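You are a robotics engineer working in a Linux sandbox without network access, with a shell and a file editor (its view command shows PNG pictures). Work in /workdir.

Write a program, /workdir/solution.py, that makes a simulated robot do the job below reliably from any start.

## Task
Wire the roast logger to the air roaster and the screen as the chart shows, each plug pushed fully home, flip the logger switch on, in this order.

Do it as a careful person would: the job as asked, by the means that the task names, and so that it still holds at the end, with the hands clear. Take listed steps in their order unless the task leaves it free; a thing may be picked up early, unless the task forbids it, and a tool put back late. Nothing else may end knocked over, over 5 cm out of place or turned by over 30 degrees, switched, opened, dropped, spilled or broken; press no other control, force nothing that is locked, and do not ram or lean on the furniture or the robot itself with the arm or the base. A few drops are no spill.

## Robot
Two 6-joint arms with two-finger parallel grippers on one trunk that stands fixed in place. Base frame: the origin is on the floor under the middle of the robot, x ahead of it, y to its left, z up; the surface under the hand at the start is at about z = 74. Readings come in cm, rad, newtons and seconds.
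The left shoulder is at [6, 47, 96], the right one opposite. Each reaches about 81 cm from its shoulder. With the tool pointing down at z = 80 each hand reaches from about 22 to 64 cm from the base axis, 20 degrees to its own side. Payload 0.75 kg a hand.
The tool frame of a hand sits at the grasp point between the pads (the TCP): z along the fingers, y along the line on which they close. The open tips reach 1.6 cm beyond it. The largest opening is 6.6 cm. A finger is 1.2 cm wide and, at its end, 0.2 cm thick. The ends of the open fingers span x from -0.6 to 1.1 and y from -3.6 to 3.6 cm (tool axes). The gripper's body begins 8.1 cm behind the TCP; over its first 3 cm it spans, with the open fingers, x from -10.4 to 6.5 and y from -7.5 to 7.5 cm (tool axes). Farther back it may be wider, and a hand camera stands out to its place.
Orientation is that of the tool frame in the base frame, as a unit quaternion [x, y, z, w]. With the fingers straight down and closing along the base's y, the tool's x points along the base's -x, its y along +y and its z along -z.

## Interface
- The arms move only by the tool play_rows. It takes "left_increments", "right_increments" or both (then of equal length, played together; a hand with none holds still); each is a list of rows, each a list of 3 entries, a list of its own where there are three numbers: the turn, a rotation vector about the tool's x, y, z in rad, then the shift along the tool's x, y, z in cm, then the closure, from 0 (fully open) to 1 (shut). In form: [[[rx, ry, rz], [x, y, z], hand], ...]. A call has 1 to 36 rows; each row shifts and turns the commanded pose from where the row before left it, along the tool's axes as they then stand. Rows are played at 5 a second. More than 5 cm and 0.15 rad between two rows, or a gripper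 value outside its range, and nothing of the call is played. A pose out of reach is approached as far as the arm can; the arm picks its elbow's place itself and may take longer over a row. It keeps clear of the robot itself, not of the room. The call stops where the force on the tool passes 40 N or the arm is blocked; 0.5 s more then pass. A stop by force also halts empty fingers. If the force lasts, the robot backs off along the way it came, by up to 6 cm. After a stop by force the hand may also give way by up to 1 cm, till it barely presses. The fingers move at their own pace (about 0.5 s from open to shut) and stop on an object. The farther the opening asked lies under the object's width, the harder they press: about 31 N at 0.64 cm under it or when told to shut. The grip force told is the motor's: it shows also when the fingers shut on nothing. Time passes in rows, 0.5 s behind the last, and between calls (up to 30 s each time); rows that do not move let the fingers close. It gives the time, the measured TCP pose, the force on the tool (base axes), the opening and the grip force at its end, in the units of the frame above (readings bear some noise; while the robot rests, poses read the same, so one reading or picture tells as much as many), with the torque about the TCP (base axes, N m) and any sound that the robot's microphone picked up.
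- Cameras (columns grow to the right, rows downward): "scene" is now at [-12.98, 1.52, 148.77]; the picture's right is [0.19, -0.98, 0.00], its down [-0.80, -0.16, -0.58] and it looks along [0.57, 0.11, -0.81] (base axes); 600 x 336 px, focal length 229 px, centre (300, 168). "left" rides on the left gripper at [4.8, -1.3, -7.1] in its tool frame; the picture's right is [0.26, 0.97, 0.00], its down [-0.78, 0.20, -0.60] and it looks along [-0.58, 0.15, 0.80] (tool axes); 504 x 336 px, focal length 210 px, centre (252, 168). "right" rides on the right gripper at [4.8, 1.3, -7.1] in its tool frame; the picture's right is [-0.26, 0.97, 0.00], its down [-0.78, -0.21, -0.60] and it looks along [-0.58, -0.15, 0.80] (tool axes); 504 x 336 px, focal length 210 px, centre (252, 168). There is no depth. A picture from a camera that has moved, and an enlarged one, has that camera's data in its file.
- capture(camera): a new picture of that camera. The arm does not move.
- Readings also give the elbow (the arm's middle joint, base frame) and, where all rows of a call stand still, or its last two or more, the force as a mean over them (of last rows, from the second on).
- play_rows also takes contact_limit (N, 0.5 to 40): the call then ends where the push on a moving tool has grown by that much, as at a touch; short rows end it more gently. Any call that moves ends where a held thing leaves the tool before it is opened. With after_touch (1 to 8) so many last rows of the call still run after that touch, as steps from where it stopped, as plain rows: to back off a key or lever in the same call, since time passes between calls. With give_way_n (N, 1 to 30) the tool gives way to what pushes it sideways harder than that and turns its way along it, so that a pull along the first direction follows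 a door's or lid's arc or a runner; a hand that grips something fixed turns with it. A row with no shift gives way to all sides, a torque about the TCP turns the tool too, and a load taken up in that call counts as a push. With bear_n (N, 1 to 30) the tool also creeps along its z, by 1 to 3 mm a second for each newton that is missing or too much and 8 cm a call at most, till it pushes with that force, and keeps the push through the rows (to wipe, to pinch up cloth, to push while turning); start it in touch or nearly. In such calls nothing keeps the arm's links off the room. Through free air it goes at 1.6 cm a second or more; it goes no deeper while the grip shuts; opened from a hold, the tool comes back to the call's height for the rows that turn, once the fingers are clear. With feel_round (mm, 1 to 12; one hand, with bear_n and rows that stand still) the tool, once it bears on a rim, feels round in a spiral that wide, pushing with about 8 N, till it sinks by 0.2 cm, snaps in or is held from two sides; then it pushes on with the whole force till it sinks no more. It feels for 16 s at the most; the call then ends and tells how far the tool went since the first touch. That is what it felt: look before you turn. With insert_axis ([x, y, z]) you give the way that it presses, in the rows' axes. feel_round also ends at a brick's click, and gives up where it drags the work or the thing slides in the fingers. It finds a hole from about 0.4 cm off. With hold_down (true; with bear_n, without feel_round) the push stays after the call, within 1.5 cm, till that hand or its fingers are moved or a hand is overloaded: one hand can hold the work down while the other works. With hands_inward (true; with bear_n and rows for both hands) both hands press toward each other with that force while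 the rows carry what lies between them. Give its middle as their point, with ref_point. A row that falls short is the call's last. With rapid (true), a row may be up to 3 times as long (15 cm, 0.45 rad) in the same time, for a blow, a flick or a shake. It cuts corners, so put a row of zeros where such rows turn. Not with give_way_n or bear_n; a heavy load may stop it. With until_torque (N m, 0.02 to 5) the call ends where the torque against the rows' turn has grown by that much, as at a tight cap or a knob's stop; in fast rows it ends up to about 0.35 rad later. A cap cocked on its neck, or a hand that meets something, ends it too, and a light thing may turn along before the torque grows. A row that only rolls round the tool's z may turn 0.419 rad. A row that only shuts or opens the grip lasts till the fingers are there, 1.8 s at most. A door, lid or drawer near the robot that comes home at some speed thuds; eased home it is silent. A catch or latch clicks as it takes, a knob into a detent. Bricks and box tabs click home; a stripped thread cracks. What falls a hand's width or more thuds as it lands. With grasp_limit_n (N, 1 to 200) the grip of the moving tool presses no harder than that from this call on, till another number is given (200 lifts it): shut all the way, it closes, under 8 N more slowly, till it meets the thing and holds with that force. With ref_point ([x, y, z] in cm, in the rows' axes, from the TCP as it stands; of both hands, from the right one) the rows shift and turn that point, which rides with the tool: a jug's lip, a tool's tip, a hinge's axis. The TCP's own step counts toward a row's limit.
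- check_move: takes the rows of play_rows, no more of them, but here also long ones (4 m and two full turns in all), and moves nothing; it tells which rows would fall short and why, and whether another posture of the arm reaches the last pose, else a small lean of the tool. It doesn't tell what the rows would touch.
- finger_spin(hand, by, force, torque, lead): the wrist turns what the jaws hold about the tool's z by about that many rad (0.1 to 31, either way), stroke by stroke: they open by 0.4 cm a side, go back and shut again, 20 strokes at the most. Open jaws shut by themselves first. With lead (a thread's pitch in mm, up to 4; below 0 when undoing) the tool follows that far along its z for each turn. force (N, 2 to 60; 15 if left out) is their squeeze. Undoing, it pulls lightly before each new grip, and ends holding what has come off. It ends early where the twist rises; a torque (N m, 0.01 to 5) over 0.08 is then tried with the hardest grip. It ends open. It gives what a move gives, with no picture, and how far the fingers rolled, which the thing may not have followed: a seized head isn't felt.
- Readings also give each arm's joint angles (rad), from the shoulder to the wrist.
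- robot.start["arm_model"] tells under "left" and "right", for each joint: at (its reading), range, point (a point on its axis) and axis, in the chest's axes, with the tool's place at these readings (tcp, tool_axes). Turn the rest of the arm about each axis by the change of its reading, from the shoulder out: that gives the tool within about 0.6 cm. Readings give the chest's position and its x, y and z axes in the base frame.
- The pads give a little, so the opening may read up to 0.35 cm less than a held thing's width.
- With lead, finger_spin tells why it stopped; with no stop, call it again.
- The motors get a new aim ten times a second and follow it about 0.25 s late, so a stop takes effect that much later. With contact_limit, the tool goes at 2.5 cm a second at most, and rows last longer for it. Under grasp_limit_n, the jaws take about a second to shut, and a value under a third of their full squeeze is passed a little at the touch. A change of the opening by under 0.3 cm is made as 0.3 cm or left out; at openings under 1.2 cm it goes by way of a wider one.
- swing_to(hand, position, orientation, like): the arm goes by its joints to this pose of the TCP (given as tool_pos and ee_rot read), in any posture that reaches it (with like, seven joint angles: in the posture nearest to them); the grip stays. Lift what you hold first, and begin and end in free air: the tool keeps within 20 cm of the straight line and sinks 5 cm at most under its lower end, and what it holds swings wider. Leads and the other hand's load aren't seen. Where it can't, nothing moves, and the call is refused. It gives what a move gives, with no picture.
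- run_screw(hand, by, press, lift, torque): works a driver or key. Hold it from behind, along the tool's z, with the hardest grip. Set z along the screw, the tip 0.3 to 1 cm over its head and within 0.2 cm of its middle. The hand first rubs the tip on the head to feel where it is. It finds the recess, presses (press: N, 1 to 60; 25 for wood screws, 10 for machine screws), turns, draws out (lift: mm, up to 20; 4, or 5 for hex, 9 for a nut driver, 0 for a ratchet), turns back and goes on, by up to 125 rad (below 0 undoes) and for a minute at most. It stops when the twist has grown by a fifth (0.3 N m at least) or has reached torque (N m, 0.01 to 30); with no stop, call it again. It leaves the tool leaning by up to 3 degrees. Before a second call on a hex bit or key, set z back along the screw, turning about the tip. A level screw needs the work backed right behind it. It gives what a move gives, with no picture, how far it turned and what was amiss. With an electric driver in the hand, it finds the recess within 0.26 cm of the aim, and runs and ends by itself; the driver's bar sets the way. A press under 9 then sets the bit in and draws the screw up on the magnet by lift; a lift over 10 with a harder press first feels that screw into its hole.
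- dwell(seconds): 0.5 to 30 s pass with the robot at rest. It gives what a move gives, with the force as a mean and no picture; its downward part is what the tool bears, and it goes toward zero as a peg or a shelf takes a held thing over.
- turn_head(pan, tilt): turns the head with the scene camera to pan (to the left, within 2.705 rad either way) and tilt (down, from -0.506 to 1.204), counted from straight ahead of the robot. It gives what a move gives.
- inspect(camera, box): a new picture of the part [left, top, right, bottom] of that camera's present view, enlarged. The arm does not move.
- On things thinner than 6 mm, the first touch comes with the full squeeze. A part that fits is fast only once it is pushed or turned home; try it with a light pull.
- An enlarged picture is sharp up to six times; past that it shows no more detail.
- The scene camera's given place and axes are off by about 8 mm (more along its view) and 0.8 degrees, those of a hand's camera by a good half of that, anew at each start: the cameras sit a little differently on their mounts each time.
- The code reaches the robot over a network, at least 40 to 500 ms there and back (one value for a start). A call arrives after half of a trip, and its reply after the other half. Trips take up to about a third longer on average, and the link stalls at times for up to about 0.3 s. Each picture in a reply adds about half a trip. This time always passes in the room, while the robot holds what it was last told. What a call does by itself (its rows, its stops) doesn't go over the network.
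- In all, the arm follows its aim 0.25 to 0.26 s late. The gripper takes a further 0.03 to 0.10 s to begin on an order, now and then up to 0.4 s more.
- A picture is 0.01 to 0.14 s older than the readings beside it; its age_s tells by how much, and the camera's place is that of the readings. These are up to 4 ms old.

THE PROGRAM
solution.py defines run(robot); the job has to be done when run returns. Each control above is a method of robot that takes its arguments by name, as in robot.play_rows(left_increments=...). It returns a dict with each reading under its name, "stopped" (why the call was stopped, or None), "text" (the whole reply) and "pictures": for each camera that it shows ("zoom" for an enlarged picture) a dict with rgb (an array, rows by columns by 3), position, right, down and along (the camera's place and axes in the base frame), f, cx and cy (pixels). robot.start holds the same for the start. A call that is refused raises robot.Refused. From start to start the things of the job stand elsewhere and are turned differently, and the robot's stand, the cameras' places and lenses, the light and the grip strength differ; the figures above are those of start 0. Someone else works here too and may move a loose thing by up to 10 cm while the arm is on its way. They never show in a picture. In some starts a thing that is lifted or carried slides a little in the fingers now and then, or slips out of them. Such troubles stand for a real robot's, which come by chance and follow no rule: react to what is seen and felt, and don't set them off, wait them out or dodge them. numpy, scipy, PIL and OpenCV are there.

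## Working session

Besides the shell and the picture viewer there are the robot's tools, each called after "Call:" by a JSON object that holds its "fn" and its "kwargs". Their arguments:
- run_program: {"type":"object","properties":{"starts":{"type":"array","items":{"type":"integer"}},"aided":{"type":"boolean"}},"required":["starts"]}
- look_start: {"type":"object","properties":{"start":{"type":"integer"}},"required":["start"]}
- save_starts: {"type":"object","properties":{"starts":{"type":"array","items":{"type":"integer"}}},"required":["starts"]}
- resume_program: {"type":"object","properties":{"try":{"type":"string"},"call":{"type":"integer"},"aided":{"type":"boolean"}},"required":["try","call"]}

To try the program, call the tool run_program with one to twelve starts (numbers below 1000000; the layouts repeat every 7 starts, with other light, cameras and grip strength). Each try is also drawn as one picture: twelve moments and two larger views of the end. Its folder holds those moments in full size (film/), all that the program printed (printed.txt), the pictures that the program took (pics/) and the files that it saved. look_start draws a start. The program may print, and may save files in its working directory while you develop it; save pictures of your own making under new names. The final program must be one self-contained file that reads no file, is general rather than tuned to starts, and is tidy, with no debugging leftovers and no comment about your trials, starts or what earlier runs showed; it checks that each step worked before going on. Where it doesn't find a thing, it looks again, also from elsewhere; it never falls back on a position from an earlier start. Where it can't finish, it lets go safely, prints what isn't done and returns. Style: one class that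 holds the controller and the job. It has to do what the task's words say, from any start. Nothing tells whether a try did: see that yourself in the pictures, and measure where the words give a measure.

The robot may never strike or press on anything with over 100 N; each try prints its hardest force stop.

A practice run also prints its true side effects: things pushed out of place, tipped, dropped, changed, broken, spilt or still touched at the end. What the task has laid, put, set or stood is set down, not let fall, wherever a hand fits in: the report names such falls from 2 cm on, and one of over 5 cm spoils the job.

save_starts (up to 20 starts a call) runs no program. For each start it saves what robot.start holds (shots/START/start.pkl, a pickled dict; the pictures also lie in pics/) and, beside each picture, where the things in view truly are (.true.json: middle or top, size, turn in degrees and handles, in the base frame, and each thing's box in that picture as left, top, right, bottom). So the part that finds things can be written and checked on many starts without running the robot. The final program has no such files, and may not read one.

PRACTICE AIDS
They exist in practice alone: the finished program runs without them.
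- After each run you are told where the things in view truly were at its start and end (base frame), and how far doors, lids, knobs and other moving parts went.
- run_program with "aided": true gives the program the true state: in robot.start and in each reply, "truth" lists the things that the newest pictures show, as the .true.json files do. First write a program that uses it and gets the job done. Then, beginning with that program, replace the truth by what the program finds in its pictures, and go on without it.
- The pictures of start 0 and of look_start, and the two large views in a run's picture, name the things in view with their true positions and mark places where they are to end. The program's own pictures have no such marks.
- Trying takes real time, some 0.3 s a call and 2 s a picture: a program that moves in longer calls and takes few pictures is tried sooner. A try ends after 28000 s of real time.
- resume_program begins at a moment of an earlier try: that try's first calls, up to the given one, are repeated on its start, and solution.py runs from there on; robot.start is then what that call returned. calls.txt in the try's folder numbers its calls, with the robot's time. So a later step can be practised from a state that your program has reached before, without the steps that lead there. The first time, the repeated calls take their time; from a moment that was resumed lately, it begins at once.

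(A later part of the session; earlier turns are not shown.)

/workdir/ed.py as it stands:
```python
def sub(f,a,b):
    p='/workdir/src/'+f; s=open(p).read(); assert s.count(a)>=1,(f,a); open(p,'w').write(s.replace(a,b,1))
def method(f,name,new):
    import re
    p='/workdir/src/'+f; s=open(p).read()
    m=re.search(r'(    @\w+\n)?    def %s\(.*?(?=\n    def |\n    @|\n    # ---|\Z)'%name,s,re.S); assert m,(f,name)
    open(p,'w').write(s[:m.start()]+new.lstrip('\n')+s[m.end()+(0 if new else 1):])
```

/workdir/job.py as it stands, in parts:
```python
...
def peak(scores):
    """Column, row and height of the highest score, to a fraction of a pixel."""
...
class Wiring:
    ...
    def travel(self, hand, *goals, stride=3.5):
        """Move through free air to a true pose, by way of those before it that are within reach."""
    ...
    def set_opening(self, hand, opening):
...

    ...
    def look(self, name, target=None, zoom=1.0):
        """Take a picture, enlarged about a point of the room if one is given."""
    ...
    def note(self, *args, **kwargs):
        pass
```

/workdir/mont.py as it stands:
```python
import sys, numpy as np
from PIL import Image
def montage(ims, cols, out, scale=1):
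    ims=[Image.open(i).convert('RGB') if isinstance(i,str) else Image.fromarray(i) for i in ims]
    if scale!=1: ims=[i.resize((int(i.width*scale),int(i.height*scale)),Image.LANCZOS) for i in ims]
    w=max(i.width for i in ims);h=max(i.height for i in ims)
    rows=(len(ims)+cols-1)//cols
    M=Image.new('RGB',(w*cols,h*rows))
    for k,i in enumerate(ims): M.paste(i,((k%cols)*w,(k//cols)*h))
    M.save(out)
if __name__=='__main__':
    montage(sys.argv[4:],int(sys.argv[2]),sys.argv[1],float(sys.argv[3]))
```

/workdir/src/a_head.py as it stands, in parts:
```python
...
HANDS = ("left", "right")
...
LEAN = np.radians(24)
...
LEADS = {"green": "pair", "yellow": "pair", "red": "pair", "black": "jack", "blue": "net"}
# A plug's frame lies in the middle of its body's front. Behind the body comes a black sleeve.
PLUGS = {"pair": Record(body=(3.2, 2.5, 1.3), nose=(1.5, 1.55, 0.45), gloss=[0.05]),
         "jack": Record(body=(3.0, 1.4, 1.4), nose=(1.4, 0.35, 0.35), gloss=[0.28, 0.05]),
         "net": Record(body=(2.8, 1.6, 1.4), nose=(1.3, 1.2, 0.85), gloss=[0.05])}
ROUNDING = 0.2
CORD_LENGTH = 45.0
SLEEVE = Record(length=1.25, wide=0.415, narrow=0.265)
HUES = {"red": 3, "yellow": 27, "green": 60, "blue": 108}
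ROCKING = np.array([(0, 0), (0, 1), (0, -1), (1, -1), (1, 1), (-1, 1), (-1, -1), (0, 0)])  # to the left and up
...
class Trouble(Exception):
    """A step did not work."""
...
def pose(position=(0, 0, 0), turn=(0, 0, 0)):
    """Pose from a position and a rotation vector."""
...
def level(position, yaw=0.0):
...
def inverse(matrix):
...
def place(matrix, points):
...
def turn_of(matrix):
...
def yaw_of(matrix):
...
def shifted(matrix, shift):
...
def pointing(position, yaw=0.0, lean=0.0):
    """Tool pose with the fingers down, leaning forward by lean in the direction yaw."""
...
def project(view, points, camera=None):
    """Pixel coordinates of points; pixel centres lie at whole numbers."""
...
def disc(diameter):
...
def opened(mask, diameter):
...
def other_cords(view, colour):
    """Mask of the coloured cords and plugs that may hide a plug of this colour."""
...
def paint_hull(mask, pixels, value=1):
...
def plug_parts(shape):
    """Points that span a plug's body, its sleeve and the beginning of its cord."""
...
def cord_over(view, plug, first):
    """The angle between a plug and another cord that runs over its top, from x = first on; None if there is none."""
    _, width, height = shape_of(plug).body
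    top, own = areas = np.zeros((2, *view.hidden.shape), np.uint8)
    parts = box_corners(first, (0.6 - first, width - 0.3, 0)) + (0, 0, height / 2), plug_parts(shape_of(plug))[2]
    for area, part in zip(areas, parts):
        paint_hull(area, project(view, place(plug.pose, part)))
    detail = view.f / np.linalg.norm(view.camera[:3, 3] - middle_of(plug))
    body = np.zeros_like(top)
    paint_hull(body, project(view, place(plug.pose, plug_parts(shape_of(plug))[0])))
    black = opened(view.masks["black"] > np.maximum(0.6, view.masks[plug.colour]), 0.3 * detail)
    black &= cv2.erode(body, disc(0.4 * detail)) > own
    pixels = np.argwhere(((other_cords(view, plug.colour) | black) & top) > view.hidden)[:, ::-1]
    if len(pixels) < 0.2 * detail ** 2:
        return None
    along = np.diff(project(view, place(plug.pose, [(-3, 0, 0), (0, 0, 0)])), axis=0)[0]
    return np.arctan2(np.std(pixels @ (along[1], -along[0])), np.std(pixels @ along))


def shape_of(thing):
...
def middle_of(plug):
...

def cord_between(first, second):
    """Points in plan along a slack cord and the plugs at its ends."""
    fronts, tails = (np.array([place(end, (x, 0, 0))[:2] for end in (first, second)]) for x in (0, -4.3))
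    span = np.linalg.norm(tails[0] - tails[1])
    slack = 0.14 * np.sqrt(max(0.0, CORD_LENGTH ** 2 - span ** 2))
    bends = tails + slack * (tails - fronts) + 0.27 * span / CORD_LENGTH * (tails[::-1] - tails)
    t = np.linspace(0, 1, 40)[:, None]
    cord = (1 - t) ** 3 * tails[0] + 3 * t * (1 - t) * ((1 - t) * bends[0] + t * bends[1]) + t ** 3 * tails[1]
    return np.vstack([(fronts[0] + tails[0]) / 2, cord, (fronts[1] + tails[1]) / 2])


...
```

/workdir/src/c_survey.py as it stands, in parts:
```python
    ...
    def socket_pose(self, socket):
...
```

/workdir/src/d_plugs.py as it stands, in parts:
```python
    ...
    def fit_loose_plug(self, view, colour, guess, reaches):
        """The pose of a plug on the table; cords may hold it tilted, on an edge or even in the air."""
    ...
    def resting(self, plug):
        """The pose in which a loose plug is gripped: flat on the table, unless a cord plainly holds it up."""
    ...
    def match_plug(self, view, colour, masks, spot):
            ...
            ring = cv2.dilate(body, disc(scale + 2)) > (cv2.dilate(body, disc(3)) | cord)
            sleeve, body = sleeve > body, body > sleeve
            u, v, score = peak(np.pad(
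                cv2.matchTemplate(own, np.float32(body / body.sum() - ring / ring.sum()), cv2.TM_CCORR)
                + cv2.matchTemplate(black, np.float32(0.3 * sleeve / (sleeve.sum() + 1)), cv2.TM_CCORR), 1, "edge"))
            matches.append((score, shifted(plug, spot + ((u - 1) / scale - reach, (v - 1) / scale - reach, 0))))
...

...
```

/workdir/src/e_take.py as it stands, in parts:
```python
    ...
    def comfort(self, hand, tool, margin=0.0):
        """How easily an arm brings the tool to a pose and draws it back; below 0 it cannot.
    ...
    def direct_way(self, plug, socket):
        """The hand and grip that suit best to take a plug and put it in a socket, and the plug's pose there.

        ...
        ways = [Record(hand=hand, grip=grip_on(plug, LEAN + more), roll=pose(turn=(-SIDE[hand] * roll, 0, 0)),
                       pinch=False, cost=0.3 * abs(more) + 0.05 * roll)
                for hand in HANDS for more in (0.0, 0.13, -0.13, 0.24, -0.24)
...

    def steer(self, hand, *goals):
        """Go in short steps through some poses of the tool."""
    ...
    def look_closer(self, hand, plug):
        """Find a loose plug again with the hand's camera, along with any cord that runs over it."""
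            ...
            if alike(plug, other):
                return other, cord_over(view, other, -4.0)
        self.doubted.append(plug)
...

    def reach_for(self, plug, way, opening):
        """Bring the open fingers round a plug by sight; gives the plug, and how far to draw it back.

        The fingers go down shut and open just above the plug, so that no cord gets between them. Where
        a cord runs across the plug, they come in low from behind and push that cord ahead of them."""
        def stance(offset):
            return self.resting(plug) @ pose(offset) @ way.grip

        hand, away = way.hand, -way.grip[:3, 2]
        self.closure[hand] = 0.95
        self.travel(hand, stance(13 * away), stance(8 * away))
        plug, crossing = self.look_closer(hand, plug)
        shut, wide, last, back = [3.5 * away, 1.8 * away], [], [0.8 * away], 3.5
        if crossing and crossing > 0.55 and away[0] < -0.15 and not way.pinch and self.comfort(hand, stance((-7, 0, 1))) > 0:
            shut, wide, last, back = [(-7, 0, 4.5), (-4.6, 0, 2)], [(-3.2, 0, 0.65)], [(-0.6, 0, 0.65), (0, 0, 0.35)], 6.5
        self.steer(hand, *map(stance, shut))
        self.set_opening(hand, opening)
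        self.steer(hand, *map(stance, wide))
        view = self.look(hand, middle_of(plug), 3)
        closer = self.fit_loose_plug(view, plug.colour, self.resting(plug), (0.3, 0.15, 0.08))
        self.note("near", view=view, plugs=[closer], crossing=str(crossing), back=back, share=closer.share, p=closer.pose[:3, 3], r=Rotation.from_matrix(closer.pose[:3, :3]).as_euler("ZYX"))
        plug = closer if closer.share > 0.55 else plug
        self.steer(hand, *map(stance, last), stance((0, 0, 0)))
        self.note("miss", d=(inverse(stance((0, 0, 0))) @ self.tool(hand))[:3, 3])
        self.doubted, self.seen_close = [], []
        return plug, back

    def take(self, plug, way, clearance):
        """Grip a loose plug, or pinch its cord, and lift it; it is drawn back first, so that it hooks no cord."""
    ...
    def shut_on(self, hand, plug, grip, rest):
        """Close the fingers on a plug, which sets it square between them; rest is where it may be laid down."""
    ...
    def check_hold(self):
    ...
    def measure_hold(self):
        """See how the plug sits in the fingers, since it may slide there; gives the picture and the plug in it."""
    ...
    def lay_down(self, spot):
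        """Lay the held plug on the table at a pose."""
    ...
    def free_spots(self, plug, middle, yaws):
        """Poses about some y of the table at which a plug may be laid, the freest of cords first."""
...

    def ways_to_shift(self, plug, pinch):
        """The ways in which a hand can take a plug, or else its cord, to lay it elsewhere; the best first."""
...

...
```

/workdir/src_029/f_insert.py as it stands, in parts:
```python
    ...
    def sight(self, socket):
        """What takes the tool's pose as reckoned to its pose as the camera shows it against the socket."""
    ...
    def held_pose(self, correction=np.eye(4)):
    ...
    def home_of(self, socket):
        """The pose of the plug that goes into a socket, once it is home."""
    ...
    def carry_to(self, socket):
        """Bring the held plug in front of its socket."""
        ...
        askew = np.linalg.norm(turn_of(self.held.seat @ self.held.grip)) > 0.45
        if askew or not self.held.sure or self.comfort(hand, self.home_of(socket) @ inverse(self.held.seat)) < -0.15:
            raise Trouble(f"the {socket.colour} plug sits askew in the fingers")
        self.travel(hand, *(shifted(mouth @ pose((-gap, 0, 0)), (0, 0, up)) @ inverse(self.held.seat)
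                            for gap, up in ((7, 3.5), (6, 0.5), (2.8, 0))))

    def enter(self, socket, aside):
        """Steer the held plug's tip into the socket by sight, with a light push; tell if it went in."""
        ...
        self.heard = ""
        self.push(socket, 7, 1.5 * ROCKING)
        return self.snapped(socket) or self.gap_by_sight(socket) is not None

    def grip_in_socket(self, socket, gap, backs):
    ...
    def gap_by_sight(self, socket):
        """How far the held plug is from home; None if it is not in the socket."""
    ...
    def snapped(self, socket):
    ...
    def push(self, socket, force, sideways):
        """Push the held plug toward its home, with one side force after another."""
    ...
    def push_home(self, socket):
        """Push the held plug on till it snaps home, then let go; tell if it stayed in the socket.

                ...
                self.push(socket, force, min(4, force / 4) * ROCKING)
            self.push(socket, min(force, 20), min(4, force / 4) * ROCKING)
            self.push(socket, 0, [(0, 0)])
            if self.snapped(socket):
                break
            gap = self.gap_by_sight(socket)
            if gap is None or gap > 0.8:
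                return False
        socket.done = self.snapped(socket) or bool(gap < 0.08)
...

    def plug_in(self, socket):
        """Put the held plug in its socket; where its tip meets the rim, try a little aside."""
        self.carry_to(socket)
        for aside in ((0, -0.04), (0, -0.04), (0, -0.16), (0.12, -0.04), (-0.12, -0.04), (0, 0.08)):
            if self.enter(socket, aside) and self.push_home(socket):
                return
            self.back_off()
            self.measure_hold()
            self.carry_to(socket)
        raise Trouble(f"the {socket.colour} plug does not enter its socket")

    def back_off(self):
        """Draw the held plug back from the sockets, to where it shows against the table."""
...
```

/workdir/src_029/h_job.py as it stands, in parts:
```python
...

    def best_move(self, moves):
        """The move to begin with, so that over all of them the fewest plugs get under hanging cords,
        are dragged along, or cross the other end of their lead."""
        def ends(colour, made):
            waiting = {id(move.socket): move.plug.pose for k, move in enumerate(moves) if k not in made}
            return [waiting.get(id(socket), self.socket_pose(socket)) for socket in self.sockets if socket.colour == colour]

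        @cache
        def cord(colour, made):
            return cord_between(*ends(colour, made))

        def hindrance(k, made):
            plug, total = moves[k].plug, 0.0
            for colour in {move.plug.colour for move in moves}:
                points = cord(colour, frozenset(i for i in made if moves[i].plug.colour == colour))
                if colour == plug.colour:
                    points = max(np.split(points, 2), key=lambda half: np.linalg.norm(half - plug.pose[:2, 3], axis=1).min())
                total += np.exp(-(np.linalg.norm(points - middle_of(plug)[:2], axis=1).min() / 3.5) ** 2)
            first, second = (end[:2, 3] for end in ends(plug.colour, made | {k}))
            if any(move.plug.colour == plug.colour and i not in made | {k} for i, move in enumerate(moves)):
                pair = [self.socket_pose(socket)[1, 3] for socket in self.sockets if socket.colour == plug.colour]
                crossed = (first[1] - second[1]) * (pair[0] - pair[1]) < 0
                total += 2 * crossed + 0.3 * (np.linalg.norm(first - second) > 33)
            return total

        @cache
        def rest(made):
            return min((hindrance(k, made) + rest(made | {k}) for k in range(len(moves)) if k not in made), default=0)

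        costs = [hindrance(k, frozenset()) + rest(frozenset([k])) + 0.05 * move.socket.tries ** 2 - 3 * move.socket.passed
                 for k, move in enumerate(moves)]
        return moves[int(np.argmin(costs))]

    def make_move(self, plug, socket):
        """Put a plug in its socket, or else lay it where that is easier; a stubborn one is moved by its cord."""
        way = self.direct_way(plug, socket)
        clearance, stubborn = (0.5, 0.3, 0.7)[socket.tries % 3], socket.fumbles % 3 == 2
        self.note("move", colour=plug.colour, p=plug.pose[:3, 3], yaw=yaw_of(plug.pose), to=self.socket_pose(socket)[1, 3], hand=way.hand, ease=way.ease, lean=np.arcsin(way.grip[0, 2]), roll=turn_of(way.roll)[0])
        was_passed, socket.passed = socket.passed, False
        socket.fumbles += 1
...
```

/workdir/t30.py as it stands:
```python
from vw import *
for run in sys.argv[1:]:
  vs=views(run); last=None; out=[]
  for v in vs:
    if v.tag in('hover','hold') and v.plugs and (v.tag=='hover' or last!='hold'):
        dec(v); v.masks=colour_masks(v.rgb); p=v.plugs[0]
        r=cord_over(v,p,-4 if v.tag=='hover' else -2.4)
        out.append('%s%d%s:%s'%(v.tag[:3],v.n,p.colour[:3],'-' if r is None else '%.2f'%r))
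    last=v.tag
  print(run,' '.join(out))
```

```bash
cd /workdir && cat > /tmp/e.py <<'EOF'
from ed import *
# ---- 3 pass_on
method('e_take.py', 'ways_to_shift', '''
    def ways_to_shift(self, plug, stubborn):
        """The ways in which a hand can take a plug or its cord to lay it elsewhere, the best first.

        A stubborn plug is rather taken by its cord."""
        ways = []
        for hand, lean, turn, pinch in product(HANDS, (LEAN, 0.65, 0.2, 0.0), (0.0, np.pi), (False, True)):
            for skew in (0.0, 0.45, -0.45, 0.85, -0.85)[:5 if pinch else 3]:
                grip, squared = ((pinch_behind if pinch else grip_on)(plug, lean, turn + more) for more in (skew, 0))
                span = 1.6 if pinch else (shape_of(plug).body[1] + 1.2 * abs(np.sin(skew))) / np.cos(skew)
                ways.append(Record(hand=hand, grip=grip, squared=squared, pinch=pinch, span=span,
                                   ease=self.comfort(hand, self.resting(plug) @ grip),
                                   cost=0.1 * abs(lean - LEAN) + 0.03 * turn + 0.25 * abs(skew) + 0.3 * (pinch != stubborn)))
        return sorted((way for way in ways if way.ease > 0), key=lambda way: way.cost - min(way.ease, 0.15))
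''')
method('e_take.py', 'pass_on', '''
    def pass_on(self, plug, socket, clearance, stubborn):
        """Lay a plug where the hand that serves its socket can take it; one that faces the robot may
        first have to be laid crosswise."""
        def ready(spot):
            swing = np.clip((spot[1, 3] - here) / 25, -0.75, 0.75)  # the cord turns the plug once it is let go
            return all(self.direct_way(Record(colour=plug.colour, pose=spot @ level((0, 0, 0), turn)), socket).ease > 0.05
                       for turn in (swing, 0))

        def able(way, spot):
            tool = spot @ way.squared
            return abs(yaw_of(tool @ pointing((0, 0, 0)))) < 1.7 and self.comfort(way.hand, tool) > 0.08

        ways, yaw = self.ways_to_shift(plug, stubborn), yaw_of(plug.pose)
        here, there = plug.pose[1, 3], self.socket_pose(socket)[1, 3]
        middle = np.clip(here, there - 10, there + 10) if here * there > 0 else 0.0
        stages = [(middle, (0.0, 0.35, -0.35), True)]
        stages += [(middle, (np.copysign(np.pi / 2, yaw),), False)] * bool(abs(yaw) > 1.7)
        for y, yaws, final in stages + [(middle / 2, (0.0, 0.35, -0.35), False)]:
            spots = self.free_spots(plug, y, yaws)[:120]
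            for spot, way in ((spot, way) for first in (0, 6) for spot in spots for way in ways[first:first + 6]):
                if able(way, spot) and (not final or ready(spot)):
                    self.note("pass", hand=way.hand, pinch=way.pinch, span=way.span, spot=spot[:3, 3], yaw=yaw_of(spot), lean=np.arcsin(np.hypot(*way.grip[:2, 2])))
                    self.take_roughly(plug, way, clearance)
                    return self.lay_down(spot)
        raise Trouble(f"no hand can take the {plug.colour} plug where it lies")
''')
method('e_take.py', 'take', '''
    def lift(self, back):
        """Lift what is held; it is drawn back first, so that it hooks no cord."""
        hand, behind = self.held.hand, -level((0, 0, 0), yaw_of(self.held.rest))[:3, 0]
        here = self.tool(hand)
        path = [shifted(here, behind * far + (0, 0, up)) for far, up in ((1, 0.9), (back, 1.6), (back, 6))]
        if self.comfort(hand, path[1]) < 0:
            path = [here @ pose((0, 0, -2.5)), shifted(here, (-1.5, 0, 6))]
        path[-1][0, 3] = min(path[-1][0, 3], self.row_of_fronts - 10)
        self.travel(hand, *path, stride=2.0)
        self.note("lifted", f=np.array(self.now[hand + "_force"]), width=self.now[hand + "_width"])
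        self.check_hold()
        if self.now[hand + "_force"][2] < -13:
            raise Trouble(f"the {self.held.colour} plug is caught on a cord")

    def take(self, plug, way, clearance):
        """Take a loose plug so that it sits square in the fingers, with no other cord on it."""
        plug, back = self.reach_for(plug, way, shape_of(plug).body[1] + 2 * clearance)
        self.shut_on(way.hand, plug, way.grip, self.resting(plug))
        self.lift(back)
        if cord_over(*self.measure_hold(), -2.4):
            raise Trouble(f"the {plug.colour} plug is caught on a cord")

    def take_roughly(self, plug, way, clearance):
        """Take a loose plug, or its cord, just well enough to lay it elsewhere."""
        plug, back = self.reach_for(plug, way, way.span + 2 * clearance)
        width = self.set_opening(way.hand, 0)
        self.note("shut", width=width)
        if not 0.1 < width < (1.0 if way.pinch else np.hypot(*shape_of(plug).body[1:])):
            raise Trouble(f"the fingers did not close on the {plug.colour} lead alone")
        self.held = Record(hand=way.hand, colour=plug.colour, grip=way.squared, rest=self.resting(plug), least=0.08)
        self.lift(back)
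''')
# ---- 5 plough
method('e_take.py', 'reach_for', '''
    def reach_for(self, plug, way, opening):
        """Bring the open fingers round a plug by sight; gives the plug, and how far to draw it back.

        The fingers go down shut and open just above the plug, so that no cord gets between them. Where
        a cord runs across the plug, they come in low from behind and push that cord ahead of them."""
        def stance(offset):
            return self.resting(plug) @ pose(offset) @ way.grip

        hand, away = way.hand, -way.grip[:3, 2]
        self.closure[hand] = 0.95
        self.travel(hand, stance(13 * away), stance(8 * away))
        plug, crossing = self.look_closer(hand, plug)
        shut, wide, last, back = [3.5 * away, 1.8 * away], [], [0.8 * away], 3.5
        if crossing and crossing > 0.55 and away[0] < -0.15 and not way.pinch and self.comfort(hand, stance((-4, 0, 1))) > 0:
            shut, wide, last, back = [(-4, 0, 4.5), (-2.2, 0, 1.35)], [(-1.6, 0, 1.0), (-0.3, 0, 0.8)], [(0, 0, 0.35)], 6.5
        self.steer(hand, *map(stance, shut))
        self.set_opening(hand, opening)
        self.steer(hand, *map(stance, wide))
        view = self.look(hand, middle_of(plug), 3)
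        closer = self.fit_loose_plug(view, plug.colour, self.resting(plug), (0.3, 0.15, 0.08))
        self.note("near", view=view, plugs=[closer], crossing=str(crossing), back=back, share=closer.share, p=closer.pose[:3, 3], r=Rotation.from_matrix(closer.pose[:3, :3]).as_euler("ZYX"))
        plug = closer if closer.share > 0.55 else plug
        self.steer(hand, *map(stance, last), stance((0, 0, 0)))
        self.note("miss", d=(inverse(stance((0, 0, 0))) @ self.tool(hand))[:3, 3])
        self.doubted, self.seen_close = [], []
        return plug, back
''')
sub('e_take.py', 'return other, cord_over(view, other, -4.0)', 'return other, cord_over(view, other, -3.0)')
sub('e_take.py', "                       pinch=False, cost=0.3", "                       pinch=False, cost=0.3")
sub('a_head.py', '''    body = np.zeros_like(top)
    paint_hull(body, project(view, place(plug.pose, plug_parts(shape_of(plug))[0])))
    black = opened(view.masks["black"] > np.maximum(0.6, view.masks[plug.colour]), 0.3 * detail)
    black &= cv2.erode(body, disc(0.4 * detail)) > own
    pixels = np.argwhere(((other_cords(view, plug.colour) | black) & top) > view.hidden)[:, ::-1]
''', '''    body = np.zeros_like(top)
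    paint_hull(body, project(view, place(plug.pose, plug_parts(shape_of(plug))[0])))
    body = cv2.erode(body, disc(0.4 * detail)) > (own | view.hidden)
    foreign, value = other_cords(view, plug.colour), view.rgb.max(axis=2)
    if plug.colour != "black" and (body & top).any():
        foreign |= opened(value < 0.45 * np.percentile(value[body & top > 0], 70), 0.2 * detail) & body > 0
    pixels = np.argwhere((foreign & top) > view.hidden)[:, ::-1]
''')
# ---- 4 entry
sub('f_insert.py', "inverse(self.held.seat)) < -0.15:", "inverse(self.held.seat), -0.6) < -0.15:")
sub('f_insert.py', "((7, 3.5), (6, 0.5), (2.8, 0))", "((6, 4), (4, 1), (2.7, 0))")
sub('f_insert.py', '''        self.push(socket, 7, 1.5 * ROCKING)
        return self.snapped(socket) or self.gap_by_sight(socket) is not None
''', '''        for force in (7, 13):
            self.push(socket, force, 1.5 * ROCKING)
            depth = nose if self.snapped(socket) else self.depth_by_sight(socket)
            if not 0.12 < depth < 0.4:
                break
        return depth > 0.4
''')
method('f_insert.py', 'gap_by_sight', '''
    def depth_by_sight(self, socket):
        """How deep the held plug's tip is in the socket; 0 if the plug is not in line with it."""
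        offset = inverse(self.home_of(socket)) @ self.held_pose(self.sight(socket))
        nose = shape_of(socket).nose[0]
        tip = place(offset, (nose, 0, 0))
        self.note("gap", p=offset[:3, 3], tip=tip, r=turn_of(offset), sure=self.held.sure)
        square = np.linalg.norm(tip[1:]) < 0.3 and np.linalg.norm(turn_of(offset)[1:]) < 0.13
        return tip[0] if square and tip[0] < nose + 0.4 else 0.0
''')
sub('f_insert.py', '''            self.push(socket, min(force, 20), min(4, force / 4) * ROCKING)
''', '''            self.push(socket, min(force, 16), 2.5 * ROCKING)
''')
sub('f_insert.py', '''            gap = self.gap_by_sight(socket)
            if gap is None or gap > 0.8:
''', '''            gap = shape_of(socket).nose[0] - self.depth_by_sight(socket)
            if gap > 0.8:
''')
method('f_insert.py', 'plug_in', '''
    def plug_in(self, socket):
        """Put the held plug in its socket; where its tip meets the rim, try once more a little aside."""
        asides = (0, -0.12), (0.12, 0), (-0.12, 0), (0, 0.12)
        for aside in ((0, 0), asides[socket.tries % len(asides)]):
            self.carry_to(socket)
            if self.enter(socket, aside) and self.push_home(socket):
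                return
            self.back_off()
            self.measure_hold()
        raise Trouble(f"the {socket.colour} plug does not enter its socket")
''')
# ---- 6 planner
sub('a_head.py', "gloss=[0.05]),\n         \"jack\"", "gloss=[0.05], cord=48),\n         \"jack\"")
sub('a_head.py', "gloss=[0.28, 0.05])", "gloss=[0.28, 0.05], cord=35)")
sub('a_head.py', "gloss=[0.05])}", "gloss=[0.05], cord=40)}")
sub('a_head.py', "CORD_LENGTH = 45.0\n", "")
sub('a_head.py', "def cord_between(first, second):", "def cord_between(first, second, length):")
sub('a_head.py', "CORD_LENGTH ** 2", "length ** 2")
sub('a_head.py', "span / CORD_LENGTH", "span / length")
method('h_job.py', 'best_move', '''
    def best_move(self, moves):
        """The move to begin with, so that over all of them the fewest plugs get under hanging cords,
        are dragged along, or cross the other end of their lead, and no short lead is left half plugged."""
        def ends(colour, made):
            waiting = {id(move.socket): move.plug.pose for k, move in enumerate(moves) if k not in made}
            return [waiting.get(id(socket), self.socket_pose(socket)) for socket in self.sockets if socket.colour == colour]

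        def loose(colour, made):
            return sum(move.plug.colour == colour and k not in made for k, move in enumerate(moves))

        @cache
        def cord(colour, made):
            return cord_between(*ends(colour, made), PLUGS[LEADS[colour]].cord)

        def hindrance(k, made):
            plug, total = moves[k].plug, 0.0
            for colour in {move.plug.colour for move in moves}:
                points = cord(colour, frozenset(i for i in made if moves[i].plug.colour == colour))
                if colour == plug.colour:
                    points = max(np.split(points, 2), key=lambda half: np.linalg.norm(half - plug.pose[:2, 3], axis=1).min())
                elif loose(colour, made) == 1:
                    total += 0.5 if LEADS[colour] == "jack" else 0.05
                total += np.exp(-(np.linalg.norm(points - middle_of(plug)[:2], axis=1).min() / 3.5) ** 2)
            if loose(plug.colour, made | {k}):
                first, second = (end[:2, 3] for end in ends(plug.colour, made | {k}))
                pair = [self.socket_pose(socket)[1, 3] for socket in self.sockets if socket.colour == plug.colour]
                crossed = (first[1] - second[1]) * (pair[0] - pair[1]) < 0
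                total += 2 * crossed + 0.3 * (np.linalg.norm(first - second) > 0.72 * shape_of(plug).cord)
            return total

        @cache
        def rest(made):
            return min((hindrance(k, made) + rest(made | {k}) for k in range(len(moves)) if k not in made), default=0)

        costs = [hindrance(k, frozenset()) + rest(frozenset([k])) + 0.05 * move.socket.tries ** 2 - 3 * move.socket.passed
                 for k, move in enumerate(moves)]
        return moves[int(np.argmin(costs))]
''')
EOF
python3 t8.py; python3 t30.py 029_start2{0,1,2,3,4,5} ; python3 /tmp/e.py && ./build.sh x_cls.py x_job.py && python3 t8.py && python3 t30.py 029_start2{0,1,2,3,4,5}
```

```text
0 yel-2>-9(r24,0,0.17) red18>1(l31,0,0.08) red28>24(l17,0,0.26) gre37>34(l17,0,0.12) yel8>29(l24,0,0.28) bla-4>19* gre29>-4* bla-13>6(r24,40,0.07) 1.1s
1 gre29>34(l17,0,0.22) yel-1>-9(r24,0,0.21) red24>24(l24,0,0.23) gre19>-4* red14>1(l38,0,0.16) yel9>29(l24,0,0.28) bla-7>19* bla-17>6(r24,40,0.07) 1.1s
2 yel-1>-9(r24,0,0.16) red16>1(l38,0,0.16) red26>24(l24,0,0.23) bla-5>19* yel9>29(l24,0,0.28) bla-15>6(r24,40,0.07) gre35>-4* gre44>34(l17,0,0.11) 1.1s
3 gre39>34(l17,0,0.10) red23>24(l24,0,0.28) bla-9>19(l38,0,0.02) yel-3>-9(r24,0,0.20) gre29>-4* yel7>29(l24,0,0.28) bla-18>6(r24,40,0.07) red13>1(l38,0,0.16) 1.1s
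4 red26>24(l24,0,0.15) yel8>29(l24,0,0.28) red16>1(l31,0,0.12) bla-7>19* yel-1>-9(r24,0,0.25) bla-17>6(r24,40,0.07) gre33>-4* gre43>34(l17,0,0.16) 1.1s
5 yel-2>-9(r24,0,0.17) red14>1(l38,0,0.16) red25>24(l24,0,0.30) yel7>29(l24,0,0.28) bla-11>19* bla-19>6(r24,40,0.03) gre35>-4* gre45>34(l17,0,0.14) 1.2s
6 red22>24(l17,0,0.28) yel7>29(l24,0,0.28) red13>1(l31,0,0.07) bla-8>19* bla-18>6(r24,40,0.07) yel-3>-9(r24,0,0.29) gre31>-4* gre40>34(l17,0,0.10) 1.1s
029_start20 hov52red:- hol61red:- hov85yel:- hol94yel:- hov118red:- hol127red:- hov156bla:- hol165bla:- hov176bla:- hol185bla:- hov212bla:- hol221bla:- hov254bla:- hol263bla:- hov288yel:- hol297yel:- hov308yel:- hol317yel:- hov344gre:- hol353gre:- hov364gre:- hol373gre:- hov396gre:- hol405gre:- hov452blu:1.03 hov472blu:0.96 hol483blu:- hov519blu:- hol528blu:-
029_start21 hov52yel:- hol61yel:- hov84red:- hol93red:- hov116red:- hol125red:- hov151gre:- hol160gre:- hov173gre:- hol182gre:- hov195gre:- hol204gre:- hov217gre:- hov228yel:- hol237yel:- hov253yel:- hol262yel:- hov288bla:- hol297bla:- hov308bla:- hol317bla:- hov355bla:- hol364bla:- hov394gre:- hov406gre:- hol415gre:- hov426gre:- hol435gre:- hov461gre:- hov482gre:- hol491gre:- hov504gre:- hol513gre:- hov526gre:- hol535gre:- hov548gre:- hol557gre:- hov570gre:- hol579gre:- hov592gre:- hol601gre:-
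029_start22 hov52gre:- hol61gre:- hov87yel:- hol96yel:- hov119red:- hol128red:- hov152gre:- hol161gre:- hov172gre:- hol181gre:- hov204red:- hol213red:- hov237yel:- hol246yel:- hov275bla:- hol284bla:- hov295bla:- hol304bla:- hov320bla:- hol329bla:- hov372bla:- hol381bla:- hov444blu:- hol453blu:- hov476blu:- hol485blu:-
029_start23 hov52yel:- hol61yel:- hov84red:- hol93red:- hov117red:- hol126red:- hov151bla:- hol160bla:- hov171bla:- hol180bla:- hov204yel:- hol213yel:- hov240bla:0.16 hol249bla:0.21 hov266gre:- hol275gre:- hov286gre:- hol295gre:- hov320gre:- hol329gre:- hov355bla:0.22 hol364bla:- hov391blu:- hol400blu:- hov423blu:- hol432blu:1.21 hov448blu:- hol457blu:1.07 hov474blu:- hov493blu:- hol502blu:-
029_start24 hov54gre:- hol63gre:- hov88red:- hol97red:- hov121bla:- hol130bla:- hov147bla:- hol156bla:- hov167bla:- hol176bla:- hov204yel:- hol213yel:- hov238gre:- hol247gre:- hov258gre:- hol267gre:- hov305bla:- hov325bla:- hov336red:1.11 hov357red:1.33 hov376red:- hol385red:-
029_start25 hov55red:- hol64red:- hov92yel:- hol101yel:- hov129red:- hol138red:- hov167bla:- hol176bla:- hov187bla:- hol196bla:- hov239bla:- hov257bla:- hov276yel:- hol285yel:- hov296yel:- hol305yel:- hov333gre:- hol342gre:- hov353gre:- hol362gre:- hov385gre:- hol394gre:- hov418bla:- hov436bla:- hol445bla:- hov484blu:- hol493blu:- hov535blu:- hol544blu:- hov568blu:- hol577blu:-
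0 yel-2>-9(r24,0,0.17) red18>1(l31,0,0.08) red28>24(l17,0,0.26) yel8>29(l24,0,0.28) bla-4>19* bla-13>6(r24,40,0.07) gre37>34(l17,0,0.12) gre29>-4* 1.1s
1 gre29>34(l17,0,0.22) yel-1>-9(r24,0,0.21) gre19>-4* red24>24(l24,0,0.23) yel9>29(l24,0,0.28) red14>1(l38,0,0.16) bla-7>19* bla-17>6(r24,40,0.07) 1.1s
2 red16>1(l38,0,0.16) red26>24(l24,0,0.23) yel9>29(l24,0,0.28) bla-5>19* bla-15>6(r24,40,0.07) yel-1>-9(r24,0,0.16) gre35>-4* gre44>34(l17,0,0.11) 1.1s
3 red13>1(l38,0,0.16) red23>24(l24,0,0.28) yel7>29(l24,0,0.28) bla-9>19(l38,0,0.02) bla-18>6(r24,40,0.07) yel-3>-9(r24,0,0.20) gre39>34(l17,0,0.10) gre29>-4* 1.1s
4 red16>1(l31,0,0.12) red26>24(l24,0,0.15) yel8>29(l24,0,0.28) bla-7>19* bla-17>6(r24,40,0.07) yel-1>-9(r24,0,0.25) gre33>-4* gre43>34(l17,0,0.16) 1.1s
5 red25>24(l24,0,0.30) yel7>29(l24,0,0.28) yel-2>-9(r24,0,0.17) red14>1(l38,0,0.16) bla-11>19* bla-19>6(r24,40,0.03) gre35>-4* gre45>34(l17,0,0.14) 1.1s
6 red22>24(l17,0,0.28) yel7>29(l24,0,0.28) red13>1(l31,0,0.07) bla-8>19* bla-18>6(r24,40,0.07) yel-3>-9(r24,0,0.29) gre31>-4* gre40>34(l17,0,0.10) 1.2s
029_start20 hov52red:- hol61red:- hov85yel:- hol94yel:- hov118red:- hol127red:- hov156bla:- hol165bla:- hov176bla:- hol185bla:- hov212bla:- hol221bla:- hov254bla:- hol263bla:- hov288yel:- hol297yel:- hov308yel:- hol317yel:- hov344gre:- hol353gre:- hov364gre:1.36 hol373gre:- hov396gre:- hol405gre:- hov452blu:1.02 hov472blu:0.91 hol483blu:- hov519blu:1.28 hol528blu:1.16
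029_start21 hov52yel:- hol61yel:- hov84red:- hol93red:- hov116red:- hol125red:- hov151gre:- hol160gre:- hov173gre:1.12 hol182gre:- hov195gre:1.16 hol204gre:- hov217gre:1.39 hov228yel:- hol237yel:- hov253yel:- hol262yel:- hov288bla:- hol297bla:- hov308bla:- hol317bla:- hov355bla:- hol364bla:- hov394gre:1.39 hov406gre:- hol415gre:- hov426gre:1.18 hol435gre:- hov461gre:1.19 hov482gre:1.38 hol491gre:- hov504gre:1.36 hol513gre:- hov526gre:1.08 hol535gre:- hov548gre:1.37 hol557gre:- hov570gre:1.43 hol579gre:- hov592gre:1.37 hol601gre:-
029_start22 hov52gre:1.42 hol61gre:- hov87yel:- hol96yel:- hov119red:- hol128red:- hov152gre:1.39 hol161gre:- hov172gre:1.23 hol181gre:- hov204red:- hol213red:- hov237yel:- hol246yel:- hov275bla:- hol284bla:- hov295bla:- hol304bla:- hov320bla:- hol329bla:- hov372bla:- hol381bla:- hov444blu:1.27 hol453blu:- hov476blu:- hol485blu:-
029_start23 hov52yel:- hol61yel:- hov84red:- hol93red:- hov117red:- hol126red:- hov151bla:- hol160bla:- hov171bla:- hol180bla:- hov204yel:- hol213yel:- hov240bla:0.16 hol249bla:0.21 hov266gre:1.38 hol275gre:- hov286gre:1.34 hol295gre:- hov320gre:- hol329gre:- hov355bla:0.22 hol364bla:- hov391blu:- hol400blu:- hov423blu:- hol432blu:- hov448blu:- hol457blu:- hov474blu:1.23 hov493blu:- hol502blu:-
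029_start24 hov54gre:1.45 hol63gre:- hov88red:- hol97red:- hov121bla:- hol130bla:- hov147bla:- hol156bla:- hov167bla:- hol176bla:- hov204yel:- hol213yel:- hov238gre:- hol247gre:- hov258gre:1.36 hol267gre:- hov305bla:- hov325bla:- hov336red:1.13 hov357red:1.15 hov376red:- hol385red:-
029_start25 hov55red:- hol64red:- hov92yel:- hol101yel:- hov129red:- hol138red:- hov167bla:- hol176bla:- hov187bla:- hol196bla:- hov239bla:- hov257bla:- hov276yel:- hol285yel:- hov296yel:- hol305yel:- hov333gre:- hol342gre:- hov353gre:1.12 hol362gre:- hov385gre:- hol394gre:- hov418bla:- hov436bla:- hol445bla:- hov484blu:- hol493blu:- hov535blu:- hol544blu:- hov568blu:- hol577blu:-
```

```bash
cd /workdir && cat vw.py; python3 vw.py 3 0.9 029_start21:173,217,548 029_start22:52,444 029_start20:519,528 029_start23:474 029_start24:336
```

```text
import pickle, numpy as np, cv2, sys
from job import *
from mont import montage
def views(run):
    f=open('/workdir/runs/'+run+'/views.pkl','rb'); out=[]
    while True:
        try: tag,n,v,ps=pickle.load(f)
        except (EOFError,pickle.UnpicklingError): return out
        v=Record(**v); v.tag=tag; v.n=n; v.plugs=[Record(**p) for p in ps]; out.append(v)
def dec(v):
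    if v.rgb.ndim<3: v.rgb=cv2.imdecode(v.rgb,1); v.hidden=cv2.imdecode(v.hidden,0)
    return v
def draw(v,plugs=None):
    dec(v); im=np.clip((v.rgb/255.)**0.75*265,0,255).astype(np.uint8)
    for p in v.plugs if plugs is None else plugs:
        pts=plug_outline(shape_of(p),place(inverse(p.pose),v.camera[:3,3]),0.05)[0]
        for q in project(v,place(p.pose,pts)): cv2.circle(im,tuple(np.round(q).astype(int)),1 if v.name!='scene' else 0,(255,0,255),-1)
    cv2.putText(im,'%s %d'%(v.tag,v.n),(5,25),0,0.7,(0,255,255),2); return im
if __name__=='__main__':
    ims=[]
    for a in sys.argv[3:]:
        run,ns=a.split(':'); vs=views(run)
        for n in ns.split(','): ims.append(draw(min(vs,key=lambda v:abs(v.n-int(n)))))
    montage(ims,int(sys.argv[1]),'/workdir/v/a.png',float(sys.argv[2]))
```

View /workdir/v/a.png

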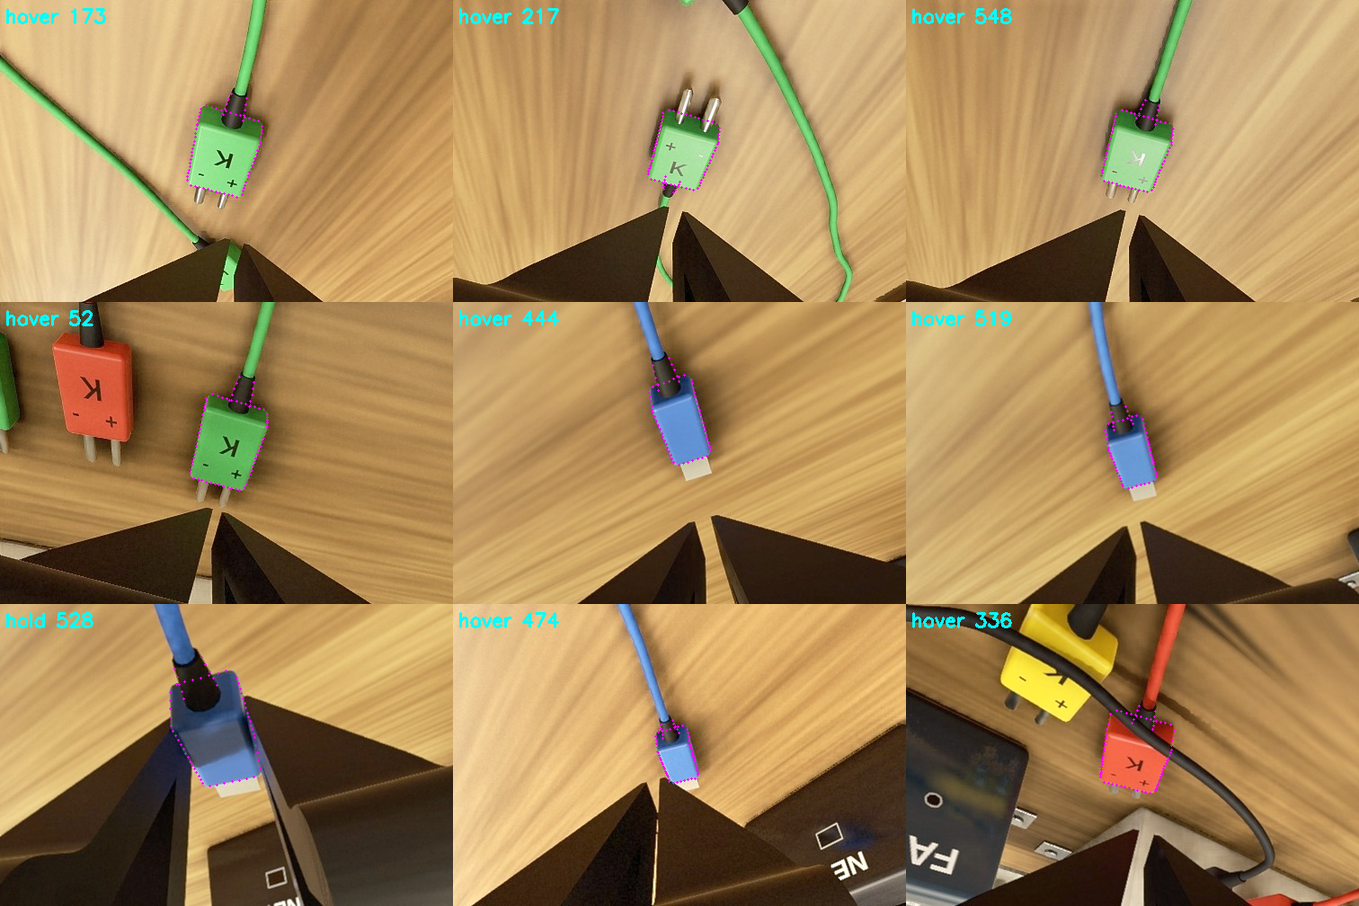

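```bash
cd /workdir && cat > /tmp/e.py <<'EOF'
from ed import *
sub('a_head.py', '''        foreign |= opened(value < 0.45 * np.percentile(value[body & top > 0], 70), 0.2 * detail) & body > 0
''', '''        dark = (value < 0.45 * np.percentile(value[body & top > 0], 70)) & (view.masks["black"] > view.masks[plug.colour])
        foreign |= opened(dark, 0.25 * detail) & body > 0
''')
sub('e_take.py', 'cord_over(view, other, -3.0)', 'cord_over(view, other, 0.2 - shape_of(other).body[0])')
EOF
python3 /tmp/e.py; sed -i "s/-4 if v.tag=='hover'/0.2-shape_of(p).body[0] if v.tag=='hover'/" t30.py; ./build.sh x_cls.py x_job.py;  python3 t30.py 029_start2{0,1,2,3,4,5} 028_start18 026_start17| tr ' ' '\n' | grep -v ':-$' | tr '\n' ' '; python3 t25.py green,red,yellow,black,blue 029_start21 029_start24 029_start25 028_start18 2>&1 | tail -30
```

```text
029_start20 hov472blu:1.21 029_start21 029_start22 029_start23 hov240bla:0.22 hol249bla:0.21 hov355bla:0.24 029_start24 029_start25 028_start18 hov306yel:1.01 hov341yel:1.07 026_start17 MISS 029_start21 survey 211 green [36.0, 37.2, 74.6] -89.0 90
FALSE 029_start21 survey 211 green [37.1 36.8 74.6] 91 score 1.97 share 0.92 merit 1.74
MISS 029_start24 survey 234 black [50.2, -12.7, 75.8] -74.0 53
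FALSE 029_start24 survey 234 black [ 51.  -12.8  74.8] -136 score 1.60 share 0.80 merit 1.32
MISS 029_start24 survey 300 black [47.0, -11.4, 76.2] 165.0 56
FALSE 029_start24 survey 300 black [ 48.  -11.6  75. ] -140 score 2.02 share 1.00 merit 1.72
MISS 029_start24 hover 305 black [47.0, -11.4, 76.2] 165.0 56
FALSE 029_start24 hover 305 black [ 47.1 -11.2  76.2] -125 score 2.01 share 0.92 merit 1.70
FALSE 029_start24 hover 305 black [ 48.7 -10.   74.9] 46 score 1.56 share 0.57 merit 1.15
MISS 029_start24 survey 320 black [47.6, -11.6, 75.9] 168.0 51
FALSE 029_start24 survey 320 black [ 48.7 -11.8  74.7] -145 score 1.80 share 0.87 merit 1.50
MISS 029_start24 hover 325 black [47.6, -11.6, 75.9] 168.0 51
FALSE 029_start24 hover 325 black [ 47.8 -11.4  75.8] -117 score 1.98 share 0.89 merit 1.63
FALSE 029_start25 survey 236 black [ 43.2 -12.9  75.2] 112 score 1.43 share 0.62 merit 0.96
FALSE 029_start25 hover 257 black [ 44.  -12.1  76.8] 90 score 1.38 share 0.58 merit 1.08
Traceback (most recent call last):
  File "/workdir/t25.py", line 15, in <module>
    ts=[t for t in T[v.n] if t['name']==colour+' plug' and not(t['centre'][2]>77.9 and t['centre'][0]>51.5)]
                   ~^^^^^
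IndexError: list index out of range
```

```bash
cd /workdir && cat > /tmp/e.py <<'EOF'
from ed import *
sub('d_plugs.py', '''            sleeve, body = sleeve > body, body > sleeve
            u, v, score = peak(np.pad(
                cv2.matchTemplate(own, np.float32(body / body.sum() - ring / ring.sum()), cv2.TM_CCORR)
''', '''            sleeve, body, cord = sleeve > body, body > sleeve, cord > cv2.dilate(body | sleeve, disc(5))
            wanted = body / body.sum() - ring / ring.sum() + 0.3 * cord / (cord.sum() + 1)
            u, v, score = peak(np.pad(
                cv2.matchTemplate(own, np.float32(wanted), cv2.TM_CCORR)
''')
EOF
python3 /tmp/e.py; ./build.sh x_cls.py x_job.py; time python3 t25.py green,red,yellow,black,blue 029_start21 029_start25 029_start20 029_start22 029_start23 2>&1 | tail -30
```

```text
FALSE 029_start25 hover 418 black [35.7 -5.6 75.1] 94 score 1.44 share 0.52 merit 1.02
hit 209 miss 0 false 1
real	0m43.358s
user	0m43.278s
sys	0m0.399s
```

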